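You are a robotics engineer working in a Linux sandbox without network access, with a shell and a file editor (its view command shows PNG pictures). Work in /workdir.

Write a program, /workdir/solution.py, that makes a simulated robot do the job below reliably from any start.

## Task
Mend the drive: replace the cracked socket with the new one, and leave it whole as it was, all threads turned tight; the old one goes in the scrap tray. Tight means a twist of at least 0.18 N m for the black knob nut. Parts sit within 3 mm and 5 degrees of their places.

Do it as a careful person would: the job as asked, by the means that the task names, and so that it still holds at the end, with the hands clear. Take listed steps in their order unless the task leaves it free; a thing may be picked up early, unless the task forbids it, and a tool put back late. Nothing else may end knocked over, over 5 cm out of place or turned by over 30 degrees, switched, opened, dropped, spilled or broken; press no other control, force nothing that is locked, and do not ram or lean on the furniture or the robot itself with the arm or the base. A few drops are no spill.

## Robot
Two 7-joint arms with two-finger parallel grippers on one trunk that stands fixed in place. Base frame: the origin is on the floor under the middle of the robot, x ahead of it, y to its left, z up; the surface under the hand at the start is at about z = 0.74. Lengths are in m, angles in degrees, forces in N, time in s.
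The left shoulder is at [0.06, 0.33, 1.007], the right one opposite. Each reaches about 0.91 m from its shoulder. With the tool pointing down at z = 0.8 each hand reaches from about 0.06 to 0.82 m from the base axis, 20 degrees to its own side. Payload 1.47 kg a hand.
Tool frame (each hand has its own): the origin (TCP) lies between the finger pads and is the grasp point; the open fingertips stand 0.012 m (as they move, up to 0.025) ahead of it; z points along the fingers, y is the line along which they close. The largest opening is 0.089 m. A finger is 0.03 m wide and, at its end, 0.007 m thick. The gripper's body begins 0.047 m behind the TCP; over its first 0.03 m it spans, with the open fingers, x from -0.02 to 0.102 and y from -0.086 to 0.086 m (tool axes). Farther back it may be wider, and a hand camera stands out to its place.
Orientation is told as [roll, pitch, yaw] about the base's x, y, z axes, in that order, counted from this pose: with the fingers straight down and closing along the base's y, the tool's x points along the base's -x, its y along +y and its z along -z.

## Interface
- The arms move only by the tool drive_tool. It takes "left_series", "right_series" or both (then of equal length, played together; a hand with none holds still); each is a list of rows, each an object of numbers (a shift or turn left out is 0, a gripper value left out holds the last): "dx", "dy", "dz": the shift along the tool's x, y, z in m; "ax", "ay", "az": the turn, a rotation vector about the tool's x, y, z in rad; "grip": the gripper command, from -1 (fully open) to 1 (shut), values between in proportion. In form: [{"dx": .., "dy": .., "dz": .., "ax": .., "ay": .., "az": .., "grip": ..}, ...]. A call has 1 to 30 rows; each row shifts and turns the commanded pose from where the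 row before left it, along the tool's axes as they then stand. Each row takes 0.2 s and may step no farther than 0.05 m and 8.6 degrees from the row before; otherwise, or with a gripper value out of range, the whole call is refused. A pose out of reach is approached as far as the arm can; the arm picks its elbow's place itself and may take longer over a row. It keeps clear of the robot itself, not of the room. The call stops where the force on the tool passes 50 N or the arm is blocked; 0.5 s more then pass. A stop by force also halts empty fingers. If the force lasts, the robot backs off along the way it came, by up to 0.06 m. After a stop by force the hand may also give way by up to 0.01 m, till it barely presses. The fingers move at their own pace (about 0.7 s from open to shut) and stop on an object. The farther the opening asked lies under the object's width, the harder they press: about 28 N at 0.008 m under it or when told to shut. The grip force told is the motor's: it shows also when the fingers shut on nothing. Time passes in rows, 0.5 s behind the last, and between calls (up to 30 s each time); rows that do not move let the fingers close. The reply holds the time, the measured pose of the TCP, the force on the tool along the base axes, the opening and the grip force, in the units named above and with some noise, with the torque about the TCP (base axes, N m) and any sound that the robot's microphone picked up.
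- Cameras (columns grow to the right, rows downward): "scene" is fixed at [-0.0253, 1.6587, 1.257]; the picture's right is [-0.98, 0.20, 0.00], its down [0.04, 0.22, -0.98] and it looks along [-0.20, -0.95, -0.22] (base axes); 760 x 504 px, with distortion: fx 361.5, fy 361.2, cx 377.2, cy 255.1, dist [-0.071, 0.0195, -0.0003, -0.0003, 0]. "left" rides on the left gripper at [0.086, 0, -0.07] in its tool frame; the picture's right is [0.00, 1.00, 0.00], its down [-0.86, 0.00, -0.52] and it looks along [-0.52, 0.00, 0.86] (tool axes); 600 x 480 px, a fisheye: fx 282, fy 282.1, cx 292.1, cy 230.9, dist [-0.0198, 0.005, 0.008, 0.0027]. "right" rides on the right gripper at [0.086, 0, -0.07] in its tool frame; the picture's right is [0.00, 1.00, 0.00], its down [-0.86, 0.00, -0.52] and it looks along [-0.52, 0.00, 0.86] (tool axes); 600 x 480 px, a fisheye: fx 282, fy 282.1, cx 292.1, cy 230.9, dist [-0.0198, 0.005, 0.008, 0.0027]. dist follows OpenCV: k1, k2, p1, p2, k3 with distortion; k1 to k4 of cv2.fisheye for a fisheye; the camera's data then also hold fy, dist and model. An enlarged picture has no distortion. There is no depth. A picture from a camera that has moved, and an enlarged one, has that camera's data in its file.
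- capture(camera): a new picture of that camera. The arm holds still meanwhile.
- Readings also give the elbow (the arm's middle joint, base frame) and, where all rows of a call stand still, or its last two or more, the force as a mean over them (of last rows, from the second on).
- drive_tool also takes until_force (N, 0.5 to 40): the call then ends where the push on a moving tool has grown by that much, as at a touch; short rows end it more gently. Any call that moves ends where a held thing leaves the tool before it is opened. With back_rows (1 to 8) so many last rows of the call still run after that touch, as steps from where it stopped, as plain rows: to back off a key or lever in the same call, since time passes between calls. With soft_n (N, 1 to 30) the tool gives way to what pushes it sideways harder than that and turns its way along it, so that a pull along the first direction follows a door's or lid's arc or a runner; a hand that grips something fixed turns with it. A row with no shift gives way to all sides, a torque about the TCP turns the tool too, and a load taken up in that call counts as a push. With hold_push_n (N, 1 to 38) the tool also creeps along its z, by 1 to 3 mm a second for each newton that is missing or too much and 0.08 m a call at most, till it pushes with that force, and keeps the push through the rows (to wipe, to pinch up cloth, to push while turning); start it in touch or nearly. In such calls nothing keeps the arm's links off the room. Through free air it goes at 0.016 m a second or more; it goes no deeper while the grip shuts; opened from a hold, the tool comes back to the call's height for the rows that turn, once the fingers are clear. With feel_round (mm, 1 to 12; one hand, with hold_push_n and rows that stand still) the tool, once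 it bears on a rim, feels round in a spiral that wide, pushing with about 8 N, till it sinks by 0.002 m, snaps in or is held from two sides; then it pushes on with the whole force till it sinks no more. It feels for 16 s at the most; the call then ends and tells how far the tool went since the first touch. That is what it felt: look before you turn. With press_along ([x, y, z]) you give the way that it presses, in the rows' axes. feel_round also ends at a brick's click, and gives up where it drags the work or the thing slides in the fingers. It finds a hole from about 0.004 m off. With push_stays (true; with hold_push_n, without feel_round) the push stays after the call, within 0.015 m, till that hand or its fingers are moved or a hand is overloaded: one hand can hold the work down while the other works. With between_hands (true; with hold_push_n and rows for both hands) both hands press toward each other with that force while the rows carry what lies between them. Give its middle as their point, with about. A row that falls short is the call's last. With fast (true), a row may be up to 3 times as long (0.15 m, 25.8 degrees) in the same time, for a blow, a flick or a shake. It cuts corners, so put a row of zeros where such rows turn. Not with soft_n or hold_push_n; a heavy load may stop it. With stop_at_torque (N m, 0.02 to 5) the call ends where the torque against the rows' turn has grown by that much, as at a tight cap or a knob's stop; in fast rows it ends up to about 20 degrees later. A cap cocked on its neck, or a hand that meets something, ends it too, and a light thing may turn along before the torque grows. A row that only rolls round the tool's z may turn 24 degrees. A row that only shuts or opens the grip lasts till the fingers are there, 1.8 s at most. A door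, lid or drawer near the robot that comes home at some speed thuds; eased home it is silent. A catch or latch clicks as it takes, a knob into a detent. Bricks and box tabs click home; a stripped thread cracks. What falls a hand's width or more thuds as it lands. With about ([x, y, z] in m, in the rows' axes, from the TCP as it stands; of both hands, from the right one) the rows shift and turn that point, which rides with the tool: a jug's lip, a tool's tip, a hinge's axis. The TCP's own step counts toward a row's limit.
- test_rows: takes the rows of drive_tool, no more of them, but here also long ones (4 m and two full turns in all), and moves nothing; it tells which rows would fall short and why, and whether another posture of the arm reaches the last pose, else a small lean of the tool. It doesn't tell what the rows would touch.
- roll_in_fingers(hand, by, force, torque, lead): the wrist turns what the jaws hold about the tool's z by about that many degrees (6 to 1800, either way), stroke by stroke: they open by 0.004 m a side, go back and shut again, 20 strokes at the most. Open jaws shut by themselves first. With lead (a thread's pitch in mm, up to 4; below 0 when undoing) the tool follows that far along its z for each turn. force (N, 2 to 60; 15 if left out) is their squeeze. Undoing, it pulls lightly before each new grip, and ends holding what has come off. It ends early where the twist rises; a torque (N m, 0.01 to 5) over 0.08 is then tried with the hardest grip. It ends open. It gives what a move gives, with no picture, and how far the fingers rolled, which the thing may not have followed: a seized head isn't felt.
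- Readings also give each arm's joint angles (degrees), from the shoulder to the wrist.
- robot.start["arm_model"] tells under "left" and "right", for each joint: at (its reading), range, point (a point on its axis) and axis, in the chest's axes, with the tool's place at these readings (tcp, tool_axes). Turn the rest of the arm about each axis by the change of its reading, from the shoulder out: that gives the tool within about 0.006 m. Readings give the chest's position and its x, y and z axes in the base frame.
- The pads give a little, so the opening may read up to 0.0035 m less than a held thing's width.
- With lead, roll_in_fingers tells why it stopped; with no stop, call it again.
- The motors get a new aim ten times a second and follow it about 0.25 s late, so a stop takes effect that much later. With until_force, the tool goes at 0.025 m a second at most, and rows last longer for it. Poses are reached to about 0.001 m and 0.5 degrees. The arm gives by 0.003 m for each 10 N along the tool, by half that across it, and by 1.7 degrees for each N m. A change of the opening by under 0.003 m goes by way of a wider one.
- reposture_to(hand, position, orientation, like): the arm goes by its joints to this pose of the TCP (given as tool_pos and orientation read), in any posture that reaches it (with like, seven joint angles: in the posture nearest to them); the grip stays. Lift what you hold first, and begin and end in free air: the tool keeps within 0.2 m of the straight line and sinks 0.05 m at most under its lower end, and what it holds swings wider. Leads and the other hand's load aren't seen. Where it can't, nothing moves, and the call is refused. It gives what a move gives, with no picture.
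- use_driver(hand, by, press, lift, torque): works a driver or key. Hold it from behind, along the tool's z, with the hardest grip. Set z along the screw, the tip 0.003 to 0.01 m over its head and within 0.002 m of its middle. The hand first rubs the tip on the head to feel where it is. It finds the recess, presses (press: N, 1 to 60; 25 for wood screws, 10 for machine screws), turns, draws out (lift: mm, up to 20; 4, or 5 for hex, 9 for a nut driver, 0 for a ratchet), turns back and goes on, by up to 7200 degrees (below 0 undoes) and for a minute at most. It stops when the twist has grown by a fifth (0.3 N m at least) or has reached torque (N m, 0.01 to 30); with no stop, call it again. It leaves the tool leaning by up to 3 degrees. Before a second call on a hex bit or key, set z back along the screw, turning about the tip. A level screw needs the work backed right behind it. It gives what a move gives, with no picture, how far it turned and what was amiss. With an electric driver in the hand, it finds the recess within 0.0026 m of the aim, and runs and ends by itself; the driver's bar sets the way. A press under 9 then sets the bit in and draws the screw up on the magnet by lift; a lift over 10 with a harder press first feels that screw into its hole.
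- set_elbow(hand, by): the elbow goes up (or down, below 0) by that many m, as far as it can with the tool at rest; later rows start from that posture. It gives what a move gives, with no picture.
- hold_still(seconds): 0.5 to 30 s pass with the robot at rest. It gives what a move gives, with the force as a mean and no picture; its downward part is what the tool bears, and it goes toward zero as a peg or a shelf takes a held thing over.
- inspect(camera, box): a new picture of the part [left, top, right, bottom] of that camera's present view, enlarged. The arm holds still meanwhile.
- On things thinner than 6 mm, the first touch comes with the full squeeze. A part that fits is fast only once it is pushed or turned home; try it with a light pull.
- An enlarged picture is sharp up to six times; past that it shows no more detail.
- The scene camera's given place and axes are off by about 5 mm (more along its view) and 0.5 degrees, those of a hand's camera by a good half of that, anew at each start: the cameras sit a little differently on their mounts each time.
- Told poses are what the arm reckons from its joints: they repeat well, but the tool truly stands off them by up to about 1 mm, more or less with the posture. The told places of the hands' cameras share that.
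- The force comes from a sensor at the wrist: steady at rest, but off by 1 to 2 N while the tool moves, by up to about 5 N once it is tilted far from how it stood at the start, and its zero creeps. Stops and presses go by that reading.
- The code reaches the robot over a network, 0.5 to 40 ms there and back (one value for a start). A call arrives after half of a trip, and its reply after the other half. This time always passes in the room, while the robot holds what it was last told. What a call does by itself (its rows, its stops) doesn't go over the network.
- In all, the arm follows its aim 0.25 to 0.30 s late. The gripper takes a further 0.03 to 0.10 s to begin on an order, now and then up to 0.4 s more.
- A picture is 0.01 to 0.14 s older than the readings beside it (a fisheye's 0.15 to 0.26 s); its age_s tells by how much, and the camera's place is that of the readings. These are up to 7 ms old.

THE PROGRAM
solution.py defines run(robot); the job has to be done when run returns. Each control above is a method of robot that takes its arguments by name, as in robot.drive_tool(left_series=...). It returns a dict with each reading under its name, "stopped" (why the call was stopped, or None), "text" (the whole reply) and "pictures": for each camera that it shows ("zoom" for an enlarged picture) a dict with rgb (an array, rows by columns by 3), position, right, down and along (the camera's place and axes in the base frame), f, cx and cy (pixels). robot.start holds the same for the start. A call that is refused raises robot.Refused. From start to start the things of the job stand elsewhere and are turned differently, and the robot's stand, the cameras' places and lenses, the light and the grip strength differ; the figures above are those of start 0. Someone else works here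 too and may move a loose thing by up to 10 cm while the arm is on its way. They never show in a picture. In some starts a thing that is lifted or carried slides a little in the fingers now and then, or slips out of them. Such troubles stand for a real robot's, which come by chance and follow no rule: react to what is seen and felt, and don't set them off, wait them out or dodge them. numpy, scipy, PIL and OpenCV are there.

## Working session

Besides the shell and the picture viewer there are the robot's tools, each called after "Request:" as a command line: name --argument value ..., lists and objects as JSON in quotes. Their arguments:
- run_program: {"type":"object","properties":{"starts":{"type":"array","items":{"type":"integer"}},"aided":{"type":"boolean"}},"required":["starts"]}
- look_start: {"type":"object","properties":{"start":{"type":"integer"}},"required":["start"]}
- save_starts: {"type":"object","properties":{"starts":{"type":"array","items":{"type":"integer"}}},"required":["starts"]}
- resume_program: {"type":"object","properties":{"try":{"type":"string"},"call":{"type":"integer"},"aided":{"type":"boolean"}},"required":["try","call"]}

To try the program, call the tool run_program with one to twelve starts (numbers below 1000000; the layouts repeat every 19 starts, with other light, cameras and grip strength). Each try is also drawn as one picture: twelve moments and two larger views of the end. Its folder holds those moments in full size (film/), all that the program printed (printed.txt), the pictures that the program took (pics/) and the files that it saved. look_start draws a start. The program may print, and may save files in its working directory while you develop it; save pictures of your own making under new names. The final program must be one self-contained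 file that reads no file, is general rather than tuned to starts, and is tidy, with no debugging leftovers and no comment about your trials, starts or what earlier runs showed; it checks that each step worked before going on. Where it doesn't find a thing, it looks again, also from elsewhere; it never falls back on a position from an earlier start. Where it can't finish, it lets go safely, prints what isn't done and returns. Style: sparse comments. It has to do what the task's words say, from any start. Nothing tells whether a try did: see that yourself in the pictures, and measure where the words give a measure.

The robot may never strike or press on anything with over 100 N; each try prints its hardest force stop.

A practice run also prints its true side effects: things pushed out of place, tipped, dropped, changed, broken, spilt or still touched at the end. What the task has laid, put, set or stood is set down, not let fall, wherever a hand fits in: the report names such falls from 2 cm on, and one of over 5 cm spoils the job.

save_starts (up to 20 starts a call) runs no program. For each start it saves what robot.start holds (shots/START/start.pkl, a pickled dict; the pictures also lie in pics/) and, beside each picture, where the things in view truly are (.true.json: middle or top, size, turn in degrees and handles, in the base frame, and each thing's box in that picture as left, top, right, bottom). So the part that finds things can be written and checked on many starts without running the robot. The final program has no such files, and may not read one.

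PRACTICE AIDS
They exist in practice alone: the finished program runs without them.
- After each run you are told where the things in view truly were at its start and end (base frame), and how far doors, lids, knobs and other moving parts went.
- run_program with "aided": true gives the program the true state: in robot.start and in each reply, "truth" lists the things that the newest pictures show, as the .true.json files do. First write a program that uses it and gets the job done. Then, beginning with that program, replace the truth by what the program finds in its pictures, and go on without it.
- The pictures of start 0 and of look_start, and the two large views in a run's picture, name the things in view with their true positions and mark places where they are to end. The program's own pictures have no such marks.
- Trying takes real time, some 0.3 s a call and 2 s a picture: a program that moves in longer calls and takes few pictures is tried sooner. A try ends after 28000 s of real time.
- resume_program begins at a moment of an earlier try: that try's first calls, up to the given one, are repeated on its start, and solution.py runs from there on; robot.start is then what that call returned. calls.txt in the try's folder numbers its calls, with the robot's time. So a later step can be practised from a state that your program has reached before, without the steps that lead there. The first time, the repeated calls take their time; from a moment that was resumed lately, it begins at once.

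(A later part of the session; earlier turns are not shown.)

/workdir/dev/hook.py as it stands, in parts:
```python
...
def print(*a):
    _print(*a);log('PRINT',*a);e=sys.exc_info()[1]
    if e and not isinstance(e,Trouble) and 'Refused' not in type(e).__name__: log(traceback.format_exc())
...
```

Request:
run_program --starts '[434,439,430,431,432,433,435,436,437,438]'

```text
start 434: the program ran to its end; ended at 931 s after 505 calls; force stops 0; side effects: none; picture: runs/040_start434/film.png
truly, at the start (base frame, m): drive frame middle [0.532, 0.165, 0.805], turned -126.0 degrees; new socket middle [0.609, -0.054, 0.752], turned -157.0 degrees; keeper block middle [0.51, 0.122, 0.846], turned -126.0 degrees; drive motor middle [0.542, 0.193, 0.816], turned -126.0 degrees; pulley guard middle [0.538, 0.161, 0.872], turned -126.0 degrees; tension spring pack middle [0.483, 0.167, 0.864], turned -126.0 degrees; black knob nut middle [0.599, 0.246, 0.873], turned -126.0 degrees; black knob nut middle [0.476, 0.076, 0.873], turned -126.0 degrees; cracked socket middle [0.52, 0.137, 0.828], turned -126.0 degrees; scrap tray top [0.686, -0.276, 0.744], turned -79.0 degrees; scrap tray middle [0.686, -0.276, 0.752], turned -82.0 degrees
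truly, at the end (base frame, m): drive frame middle [0.532, 0.165, 0.805], turned -126.0 degrees; new socket middle [0.52, 0.137, 0.828], turned -126.0 degrees; keeper block middle [0.509, 0.123, 0.846], turned -126.0 degrees; drive motor middle [0.542, 0.193, 0.816], turned -126.0 degrees; pulley guard middle [0.538, 0.16, 0.872], turned -126.0 degrees; tension spring pack middle [0.482, 0.167, 0.864], turned -126.0 degrees; black knob nut middle [0.599, 0.246, 0.873], turned -157.0 degrees; black knob nut middle [0.476, 0.076, 0.873], turned -176.0 degrees; cracked socket middle [0.685, -0.276, 0.756], turned -82.0 degrees; scrap tray top [0.686, -0.276, 0.744], turned -79.0 degrees
The drive is mended.

start 439: the program ran to its end; ended at 927 s after 495 calls; force stops 0; side effects: none; picture: runs/040_start439/film.png
truly, at the start (base frame, m): drive frame middle [0.601, 0.149, 0.805], turned -81.0 degrees; new socket middle [0.424, 0.09, 0.752], turned -81.0 degrees; keeper block middle [0.614, 0.102, 0.846], turned -81.0 degrees; drive motor middle [0.588, 0.176, 0.816], turned -81.0 degrees; pulley guard middle [0.607, 0.15, 0.872], turned -81.0 degrees; tension spring pack middle [0.564, 0.116, 0.864], turned -81.0 degrees; black knob nut middle [0.592, 0.254, 0.873], turned -81.0 degrees; black knob nut middle [0.623, 0.046, 0.873], turned -81.0 degrees; cracked socket middle [0.612, 0.121, 0.828], turned -81.0 degrees; scrap tray top [0.553, -0.223, 0.744], turned -86.0 degrees; scrap tray middle [0.553, -0.223, 0.752], turned -89.0 degrees
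truly, at the end (base frame, m): drive frame middle [0.6, 0.149, 0.805], turned -82.0 degrees; new socket middle [0.611, 0.121, 0.828], turned -81.0 degrees; keeper block middle [0.614, 0.103, 0.846], turned -82.0 degrees; drive motor middle [0.587, 0.176, 0.816], turned -81.0 degrees; pulley guard middle [0.607, 0.15, 0.872], turned -81.0 degrees; tension spring pack middle [0.563, 0.116, 0.864], turned -81.0 degrees; black knob nut middle [0.591, 0.254, 0.873], turned 63.0 degrees; black knob nut middle [0.622, 0.046, 0.873], turned -130.0 degrees; cracked socket middle [0.554, -0.224, 0.756], turned -119.0 degrees; scrap tray top [0.553, -0.223, 0.744], turned -86.0 degrees
The drive is mended.

start 430: the program ran to its end; ended at 999 s after 529 calls; force stops 0; side effects: none; picture: runs/040_start430/film.png
truly, at the start (base frame, m): drive frame middle [0.55, 0.135, 0.805], turned -122.0 degrees; new socket middle [0.557, -0.112, 0.752], turned 37.0 degrees; keeper block middle [0.53, 0.091, 0.846], turned -122.0 degrees; drive motor middle [0.558, 0.164, 0.816], turned -122.0 degrees; pulley guard middle [0.556, 0.132, 0.872], turned -122.0 degrees; tension spring pack middle [0.501, 0.133, 0.864], turned -122.0 degrees; black knob nut middle [0.611, 0.221, 0.873], turned -122.0 degrees; black knob nut middle [0.5, 0.042, 0.873], turned -122.0 degrees; cracked socket middle [0.54, 0.107, 0.828], turned -122.0 degrees; scrap tray top [0.716, -0.354, 0.744], turned -126.0 degrees; scrap tray middle [0.716, -0.354, 0.752], turned -129.0 degrees
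truly, at the end (base frame, m): drive frame middle [0.548, 0.136, 0.805], turned -123.0 degrees; new socket middle [0.538, 0.107, 0.828], turned -123.0 degrees; keeper block middle [0.528, 0.092, 0.846], turned -123.0 degrees; drive motor middle [0.557, 0.164, 0.816], turned -123.0 degrees; pulley guard middle [0.554, 0.132, 0.872], turned -123.0 degrees; tension spring pack middle [0.498, 0.135, 0.864], turned -122.0 degrees; black knob nut middle [0.61, 0.221, 0.873], turned -153.0 degrees; black knob nut middle [0.497, 0.044, 0.873], turned 41.0 degrees; cracked socket middle [0.716, -0.353, 0.756], turned -98.0 degrees; scrap tray top [0.716, -0.354, 0.744], turned -126.0 degrees
The drive is mended.

start 431: the program ran to its end; ended at 1053 s after 562 calls; force stops 0; side effects: none; picture: runs/040_start431/film.png
truly, at the start (base frame, m): drive frame middle [0.656, 0.112, 0.805], turned -110.0 degrees; new socket middle [0.548, -0.215, 0.752], turned 101.0 degrees; keeper block middle [0.646, 0.065, 0.846], turned -110.0 degrees; drive motor middle [0.658, 0.142, 0.816], turned -110.0 degrees; pulley guard middle [0.662, 0.11, 0.872], turned -110.0 degrees; tension spring pack middle [0.608, 0.1, 0.864], turned -110.0 degrees; black knob nut middle [0.698, 0.209, 0.873], turned -110.0 degrees; black knob nut middle [0.627, 0.011, 0.873], turned -110.0 degrees; cracked socket middle [0.652, 0.082, 0.828], turned -110.0 degrees; scrap tray top [0.753, -0.293, 0.744], turned -88.0 degrees
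truly, at the end (base frame, m): drive frame middle [0.656, 0.112, 0.805], turned -110.0 degrees; new socket middle [0.652, 0.082, 0.828], turned -110.0 degrees; keeper block middle [0.646, 0.065, 0.846], turned -110.0 degrees; drive motor middle [0.658, 0.141, 0.816], turned -110.0 degrees; pulley guard middle [0.663, 0.11, 0.872], turned -110.0 degrees; tension spring pack middle [0.607, 0.1, 0.864], turned -110.0 degrees; black knob nut middle [0.697, 0.208, 0.873], turned -161.0 degrees; black knob nut middle [0.626, 0.011, 0.873], turned 55.0 degrees; cracked socket middle [0.752, -0.293, 0.756], turned -91.0 degrees; scrap tray top [0.753, -0.293, 0.744], turned -88.0 degrees
new socket: the new socket is not where it was
The drive is mended.

start 432: the program ran to its end; ended at 1060 s after 565 calls; force stops 0; side effects: none; picture: runs/040_start432/film.png
truly, at the start (base frame, m): drive frame middle [0.631, 0.149, 0.805], turned -91.0 degrees; new socket middle [0.456, 0.125, 0.752], turned -137.0 degrees; keeper block middle [0.636, 0.101, 0.846], turned -91.0 degrees; drive motor middle [0.623, 0.177, 0.816], turned -91.0 degrees; pulley guard middle [0.637, 0.149, 0.872], turned -91.0 degrees; tension spring pack middle [0.589, 0.122, 0.864], turned -91.0 degrees; black knob nut middle [0.639, 0.254, 0.873], turned -91.0 degrees; black knob nut middle [0.635, 0.044, 0.873], turned -91.0 degrees; cracked socket middle [0.637, 0.119, 0.828], turned -91.0 degrees; scrap tray top [0.628, -0.271, 0.744], turned -80.0 degrees; scrap tray middle [0.628, -0.271, 0.752], turned -83.0 degrees
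truly, at the end (base frame, m): drive frame middle [0.629, 0.148, 0.805], turned -91.0 degrees; new socket middle [0.636, 0.119, 0.828], turned -92.0 degrees; keeper block middle [0.635, 0.1, 0.846], turned -91.0 degrees; drive motor middle [0.622, 0.177, 0.816], turned -91.0 degrees; pulley guard middle [0.636, 0.148, 0.872], turned -91.0 degrees; tension spring pack middle [0.587, 0.122, 0.864], turned -92.0 degrees; black knob nut middle [0.638, 0.253, 0.873], turned 76.0 degrees; black knob nut middle [0.633, 0.043, 0.873], turned 55.0 degrees; cracked socket middle [0.627, -0.272, 0.756], turned -83.0 degrees; scrap tray top [0.628, -0.271, 0.744], turned -80.0 degrees
spring pack: the spring pack is not where it was
The drive is mended.

start 433: the program ran to its end; ended at 1007 s after 534 calls; force stops 0; side effects: none; picture: runs/040_start433/film.png
truly, at the start (base frame, m): drive frame middle [0.612, 0.194, 0.805], turned -123.0 degrees; new socket middle [0.592, -0.038, 0.752], turned -113.0 degrees; keeper block middle [0.591, 0.15, 0.846], turned -123.0 degrees; drive motor middle [0.62, 0.222, 0.816], turned -123.0 degrees; pulley guard middle [0.617, 0.19, 0.872], turned -123.0 degrees; tension spring pack middle [0.562, 0.193, 0.864], turned -123.0 degrees; black knob nut middle [0.675, 0.278, 0.873], turned -123.0 degrees; black knob nut middle [0.559, 0.102, 0.873], turned -123.0 degrees; cracked socket middle [0.601, 0.165, 0.828], turned -123.0 degrees; scrap tray top [0.555, -0.249, 0.744], turned -90.0 degrees; scrap tray middle [0.555, -0.249, 0.752], turned -92.0 degrees
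truly, at the end (base frame, m): drive frame middle [0.611, 0.195, 0.805], turned -123.0 degrees; new socket middle [0.6, 0.166, 0.828], turned -124.0 degrees; keeper block middle [0.59, 0.151, 0.846], turned -123.0 degrees; drive motor middle [0.619, 0.223, 0.816], turned -124.0 degrees; pulley guard middle [0.616, 0.191, 0.872], turned -123.0 degrees; tension spring pack middle [0.561, 0.194, 0.864], turned -124.0 degrees; black knob nut middle [0.674, 0.279, 0.873], turned -156.0 degrees; black knob nut middle [0.558, 0.103, 0.873], turned -177.0 degrees; cracked socket middle [0.552, -0.248, 0.756], turned 69.0 degrees; scrap tray top [0.555, -0.249, 0.744], turned -90.0 degrees
cracked socket: it does not come loose
The drive is mended.

start 435: the program ran to its end; ended at 1247 s after 646 calls; force stops 0; side effects: none; picture: runs/040_start435/film.png
truly, at the start (base frame, m): drive frame middle [0.644, 0.135, 0.805], turned -13.0 degrees; new socket middle [0.683, -0.171, 0.752], turned -175.0 degrees; keeper block middle [0.692, 0.13, 0.846], turned -13.0 degrees; drive motor middle [0.614, 0.133, 0.816], turned -13.0 degrees; pulley guard middle [0.645, 0.141, 0.872], turned -13.0 degrees; tension spring pack middle [0.661, 0.088, 0.864], turned -13.0 degrees; black knob nut middle [0.543, 0.165, 0.873], turned -13.0 degrees; black knob nut middle [0.747, 0.117, 0.873], turned -13.0 degrees; cracked socket middle [0.674, 0.134, 0.828], turned -13.0 degrees; scrap tray top [0.789, -0.315, 0.744], turned -78.0 degrees
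truly, at the end (base frame, m): drive frame middle [0.644, 0.136, 0.805], turned -13.0 degrees; new socket middle [0.675, 0.135, 0.828], turned -13.0 degrees; keeper block middle [0.692, 0.131, 0.846], turned -13.0 degrees; drive motor middle [0.615, 0.134, 0.816], turned -13.0 degrees; pulley guard middle [0.646, 0.141, 0.872], turned -13.0 degrees; tension spring pack middle [0.662, 0.089, 0.864], turned -12.0 degrees; black knob nut middle [0.543, 0.165, 0.873], turned 153.0 degrees; black knob nut middle [0.748, 0.119, 0.873], turned 9.0 degrees; cracked socket middle [0.792, -0.317, 0.756], turned 85.0 degrees; scrap tray top [0.789, -0.315, 0.744], turned -78.0 degrees
The drive is mended.

start 436: the program ran to its end; ended at 1211 s after 646 calls; force stops 0; side effects: none; picture: runs/040_start436/film.png
truly, at the start (base frame, m): drive frame middle [0.633, 0.146, 0.805], turned -125.0 degrees; new socket middle [0.723, -0.042, 0.752], turned 151.0 degrees; keeper block middle [0.611, 0.103, 0.846], turned -125.0 degrees; drive motor middle [0.643, 0.174, 0.816], turned -125.0 degrees; pulley guard middle [0.638, 0.142, 0.872], turned -125.0 degrees; tension spring pack middle [0.583, 0.147, 0.864], turned -125.0 degrees; black knob nut middle [0.699, 0.228, 0.873], turned -125.0 degrees; black knob nut middle [0.578, 0.056, 0.873], turned -125.0 degrees; cracked socket middle [0.621, 0.118, 0.828], turned -125.0 degrees; scrap tray top [0.563, -0.121, 0.744], turned 33.0 degrees; scrap tray middle [0.563, -0.121, 0.752], turned 30.0 degrees
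truly, at the end (base frame, m): drive frame middle [0.633, 0.146, 0.805], turned -125.0 degrees; new socket middle [0.621, 0.118, 0.828], turned -125.0 degrees; keeper block middle [0.611, 0.103, 0.846], turned -125.0 degrees; drive motor middle [0.643, 0.175, 0.816], turned -126.0 degrees; pulley guard middle [0.639, 0.142, 0.872], turned -125.0 degrees; tension spring pack middle [0.583, 0.148, 0.864], turned -126.0 degrees; black knob nut middle [0.699, 0.228, 0.873], turned 75.0 degrees; black knob nut middle [0.577, 0.057, 0.873], turned 179.0 degrees; cracked socket middle [0.562, -0.122, 0.756], turned -134.0 degrees; scrap tray top [0.563, -0.121, 0.744], turned 33.0 degrees
first knob nut: it slipped out of the fingers
second knob nut: the second knob nut is not where it was
first knob nut: it found no way there; nothing moved
first knob nut: the first knob nut is not where it was
The drive is mended.

start 437: the program ran to its end; ended at 949 s after 505 calls; force stops 0; side effects: none; picture: runs/040_start437/film.png
truly, at the start (base frame, m): drive frame middle [0.564, 0.118, 0.805], turned -100.0 degrees; new socket middle [0.359, 0.041, 0.752], turned -84.0 degrees; keeper block middle [0.562, 0.069, 0.846], turned -100.0 degrees; drive motor middle [0.56, 0.147, 0.816], turned -100.0 degrees; pulley guard middle [0.57, 0.117, 0.872], turned -100.0 degrees; tension spring pack middle [0.518, 0.098, 0.864], turned -100.0 degrees; black knob nut middle [0.587, 0.22, 0.873], turned -100.0 degrees; black knob nut middle [0.553, 0.013, 0.873], turned -100.0 degrees; cracked socket middle [0.565, 0.088, 0.828], turned -100.0 degrees; scrap tray top [0.458, -0.145, 0.744], turned -58.0 degrees; scrap tray middle [0.458, -0.145,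 0.752], turned -60.0 degrees
truly, at the end (base frame, m): drive frame middle [0.563, 0.118, 0.805], turned -99.0 degrees; new socket middle [0.565, 0.088, 0.828], turned -99.0 degrees; keeper block middle [0.562, 0.069, 0.846], turned -100.0 degrees; drive motor middle [0.559, 0.147, 0.816], turned -100.0 degrees; pulley guard middle [0.57, 0.116, 0.872], turned -99.0 degrees; tension spring pack middle [0.517, 0.098, 0.864], turned -99.0 degrees; black knob nut middle [0.586, 0.221, 0.873], turned 68.0 degrees; black knob nut middle [0.552, 0.013, 0.873], turned 48.0 degrees; cracked socket middle [0.46, -0.145, 0.756], turned -106.0 degrees; scrap tray top [0.458, -0.145, 0.744], turned -58.0 degrees
The drive is mended.

start 438: the program ran to its end; ended at 887 s after 490 calls; force stops 0; side effects: none; picture: runs/040_start438/film.png
truly, at the start (base frame, m): drive frame middle [0.539, 0.235, 0.805], turned -132.0 degrees; new socket middle [0.663, 0.054, 0.752], turned -25.0 degrees; keeper block middle [0.511, 0.195, 0.846], turned -132.0 degrees; drive motor middle [0.552, 0.262, 0.816], turned -132.0 degrees; pulley guard middle [0.543, 0.231, 0.872], turned -132.0 degrees; tension spring pack middle [0.489, 0.243, 0.864], turned -132.0 degrees; black knob nut middle [0.614, 0.308, 0.873], turned -132.0 degrees; black knob nut middle [0.473, 0.153, 0.873], turned -132.0 degrees; cracked socket middle [0.524, 0.209, 0.828], turned -132.0 degrees; scrap tray top [0.484, -0.113, 0.744], turned -41.0 degrees; scrap tray middle [0.484, -0.113, 0.752], turned -44.0 degrees
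truly, at the end (base frame, m): drive frame middle [0.537, 0.236, 0.805], turned -132.0 degrees; new socket middle [0.522, 0.21, 0.828], turned -132.0 degrees; keeper block middle [0.51, 0.197, 0.846], turned -132.0 degrees; drive motor middle [0.551, 0.263, 0.816], turned -132.0 degrees; pulley guard middle [0.542, 0.232, 0.872], turned -132.0 degrees; tension spring pack middle [0.488, 0.244, 0.864], turned -133.0 degrees; black knob nut middle [0.612, 0.309, 0.873], turned -147.0 degrees; black knob nut middle [0.471, 0.155, 0.873], turned -131.0 degrees; cracked socket middle [0.483, -0.113, 0.756], turned -89.0 degrees; scrap tray top [0.484, -0.113, 0.744], turned -41.0 degrees; brass thumb nut middle [0.525, -0.625, 0.748], turned -90.0 degrees
The drive is mended.
```

```bash
cd /workdir; cmp solution.py old/solution_v11.py && echo same; ls; ls -d */ | head -30; find . -maxdepth 3 -path '*040*' | head -60
```

```text
same
dev
old
pics
runs
shots
solution.py
src
start0
dev/
old/
pics/
runs/
shots/
src/
start0/
./runs/014_start6/v040.pk
./runs/014_start6/v040.jpg
./runs/040_start437
./runs/040_start437/film
./runs/040_start437/calls.txt
./runs/040_start437/solution.py
./runs/040_start437/printed.txt
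./runs/040_start437/pics
./runs/040_start437/film.png
./runs/019_start123/v040.pk
./runs/019_start123/v040.jpg
./runs/014_start3/v040.pk
./runs/024_start127/v040.pk
./runs/024_start127/v040.jpg
./runs/040_start439
./runs/040_start439/film
./runs/040_start439/calls.txt
./runs/040_start439/solution.py
./runs/040_start439/printed.txt
./runs/040_start439/pics
./runs/040_start439/film.png
./runs/030_start131/v040.pk
./runs/030_start131/v040.jpg
./runs/040_start432
./runs/040_start432/film
./runs/040_start432/calls.txt
./runs/040_start432/solution.py
./runs/040_start432/printed.txt
./runs/040_start432/pics
./runs/040_start432/film.png
./runs/018_start101/v040.pk
./runs/018_start101/v040.jpg
./runs/018_start100/v040.pk
./runs/018_start100/v040.jpg
./runs/024_start124/v040.pk
./runs/024_start124/v040.jpg
./runs/017_start25/v040.pk
./runs/014_start5/v040.pk
./runs/014_start5/v040.jpg
./runs/040_start431
./runs/040_start431/film
./runs/040_start431/calls.txt
./runs/040_start431/solution.py
./runs/040_start431/printed.txt
./runs/040_start431/pics
./runs/040_start431/film.png
./runs/028_start121/v040.pk
./runs/024_start125/v040.pk
./runs/026_start9/v040.pk
./runs/022_start126/v040.pk
./runs/022_start124/v040.pk
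./runs/029_start121/v040.pk
./runs/029_start121/v040.jpg
./runs/014_start1/v040.pk
./runs/014_start1/v040.jpg
./runs/019_start126/v040.pk
./runs/019_start121/v040.pk
./runs/019_start121/v040.jpg
./runs/028_start129/v040.pk
./runs/028_start129/v040.jpg
```

```bash
cd /workdir; for d in runs/040_start43*; do echo "== $d $(cmp -s $d/solution.py solution.py && echo same-program)"; cat $d/printed.txt | tail -12; done; ls runs/040_start436/film; python3 -c "
from PIL import Image
print(Image.open('runs/040_start436/film.png').size)"
```

```text
== runs/040_start430 same-program
The drive is mended.
== runs/040_start431 same-program
new socket: the new socket is not where it was
The drive is mended.
== runs/040_start432 same-program
spring pack: the spring pack is not where it was
The drive is mended.
== runs/040_start433 same-program
cracked socket: it does not come loose
The drive is mended.
== runs/040_start434 same-program
The drive is mended.
== runs/040_start435 same-program
The drive is mended.
== runs/040_start436 same-program
first knob nut: it slipped out of the fingers
second knob nut: the second knob nut is not where it was
first knob nut: it found no way there; nothing moved
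first knob nut: the first knob nut is not where it was
The drive is mended.
== runs/040_start437 same-program
The drive is mended.
== runs/040_start438 same-program
The drive is mended.
== runs/040_start439 same-program
The drive is mended.
00_0s.png
01_51s.png
02_88s.png
03_136s.png
04_195s.png
05_271s.png
06_416s.png
07_578s.png
08_756s.png
09_887s.png
10_1038s.png
11_1211s.png
(1280, 1000)
```

View /workdir/runs/040_start436/film.png

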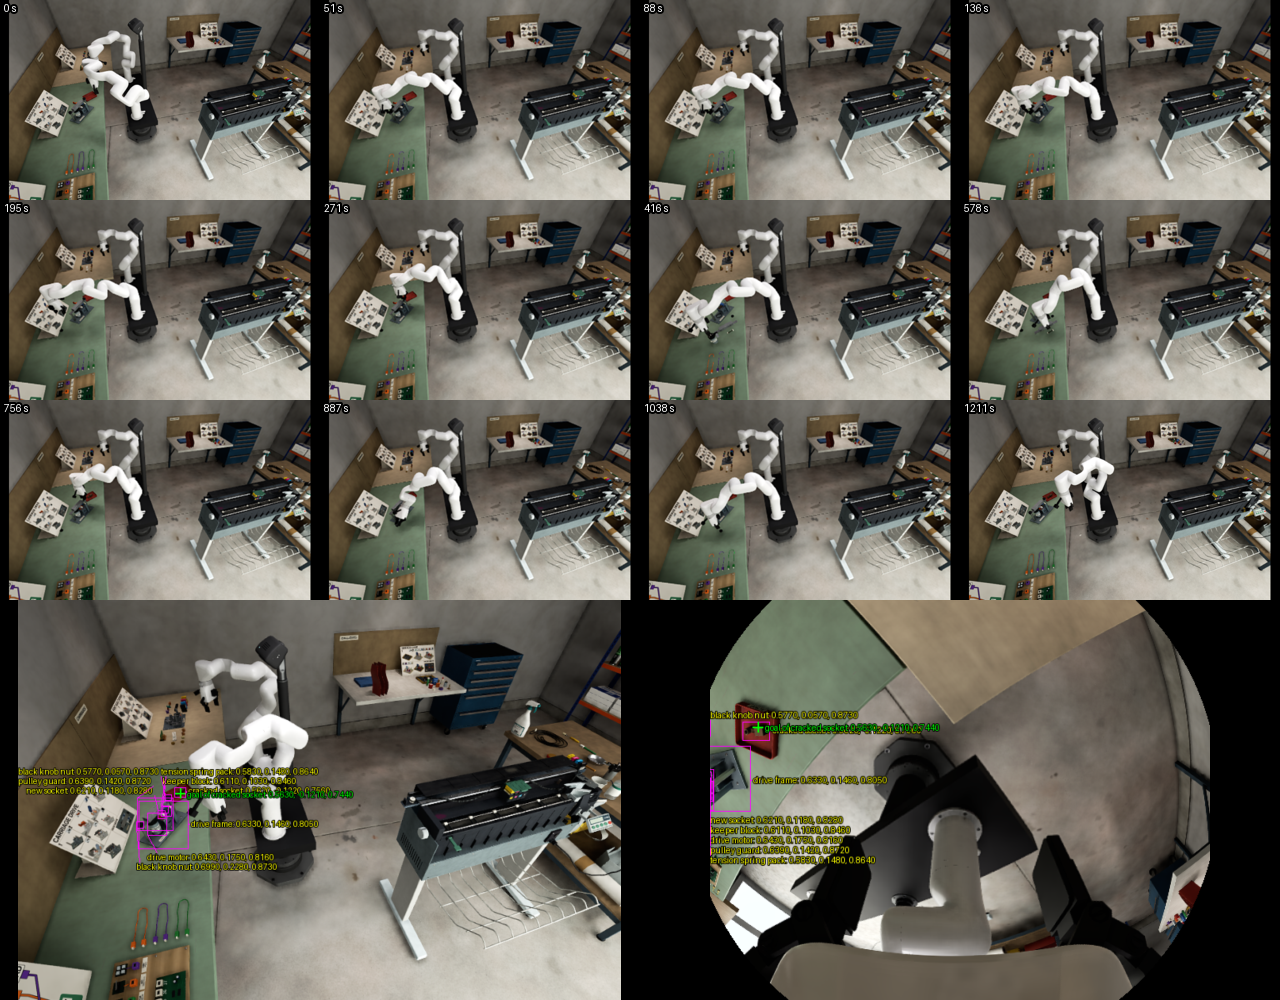

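```bash
cd /workdir; ls runs/040_start430/pics | tail -8; python3 - <<'E'
import glob
from PIL import Image, ImageDraw
ds=sorted(glob.glob('runs/040_start43*'))
W,H=400,320
out=Image.new('RGB',(W*4,H*3))
for i,d in enumerate(ds):
    fs=sorted(f for f in glob.glob(d+'/pics/*') if f.endswith(('.png','.jpg')) and 'scene' not in f)
    im=Image.open(fs[-1]).convert('RGB').resize((W,H))
    ImageDraw.Draw(im).text((4,4),d[-3:]+' '+fs[-1].split('/')[-1],fill=(255,255,0))
    out.paste(im,((i%4)*W,(i//4)*H))
out.save('/tmp/end040.png')
E
```

```text
525_zoom.json
525_zoom.png
528_zoom.json
528_zoom.png
531_zoom.json
531_zoom.png
580_zoom.json
580_zoom.png
```

View /tmp/end040.png

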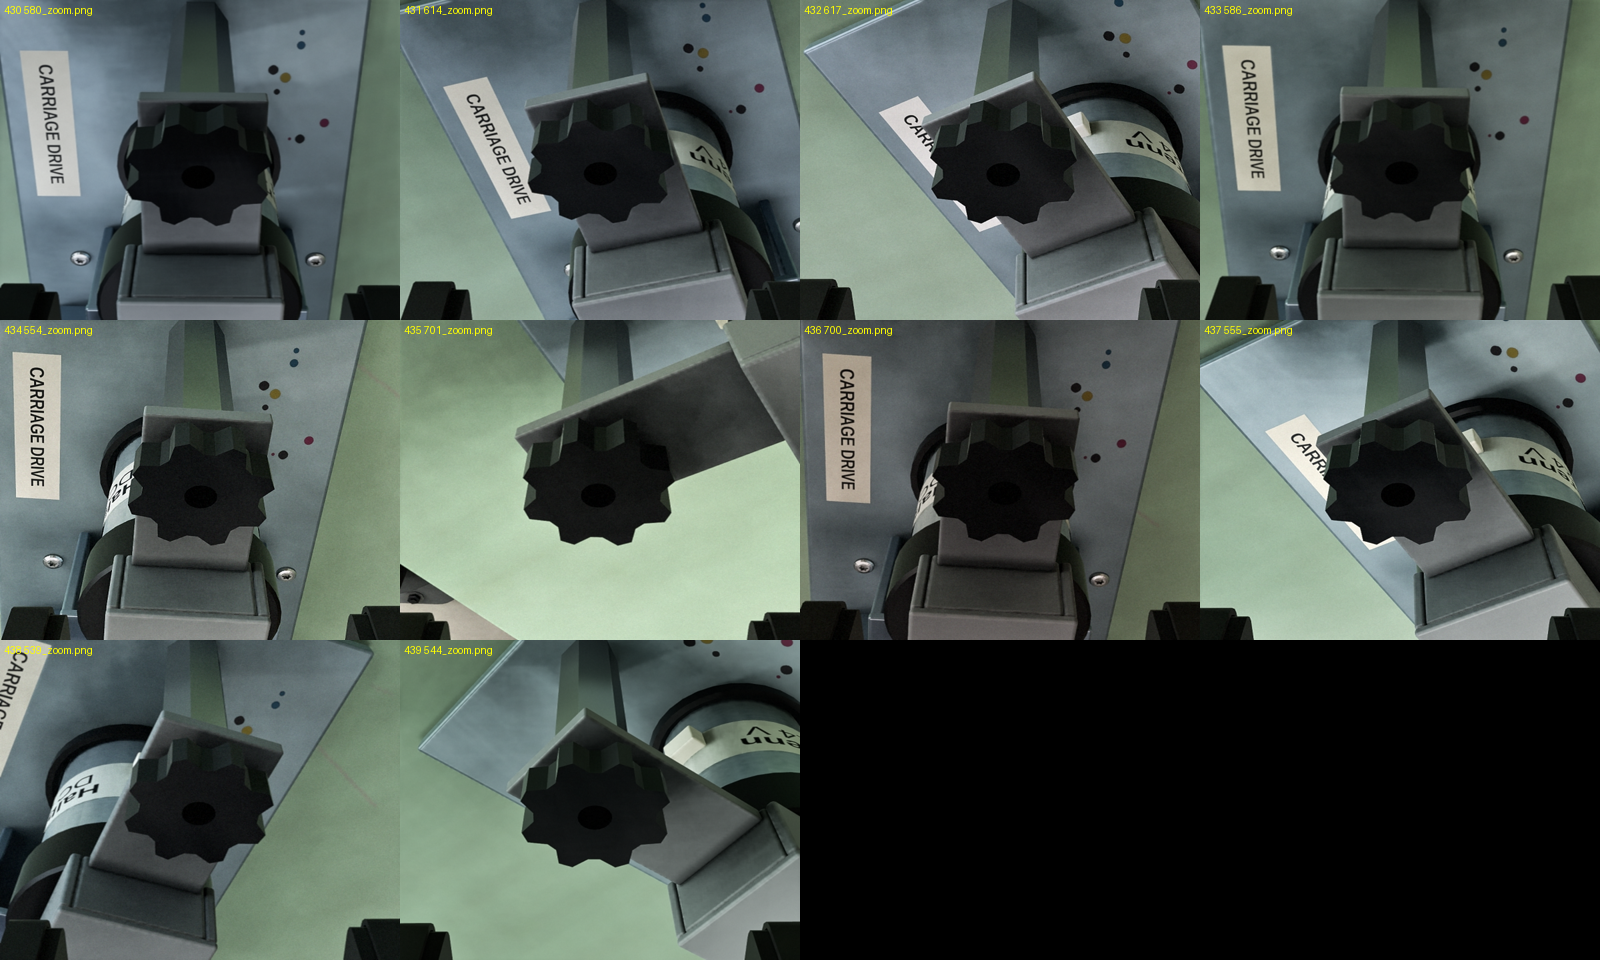

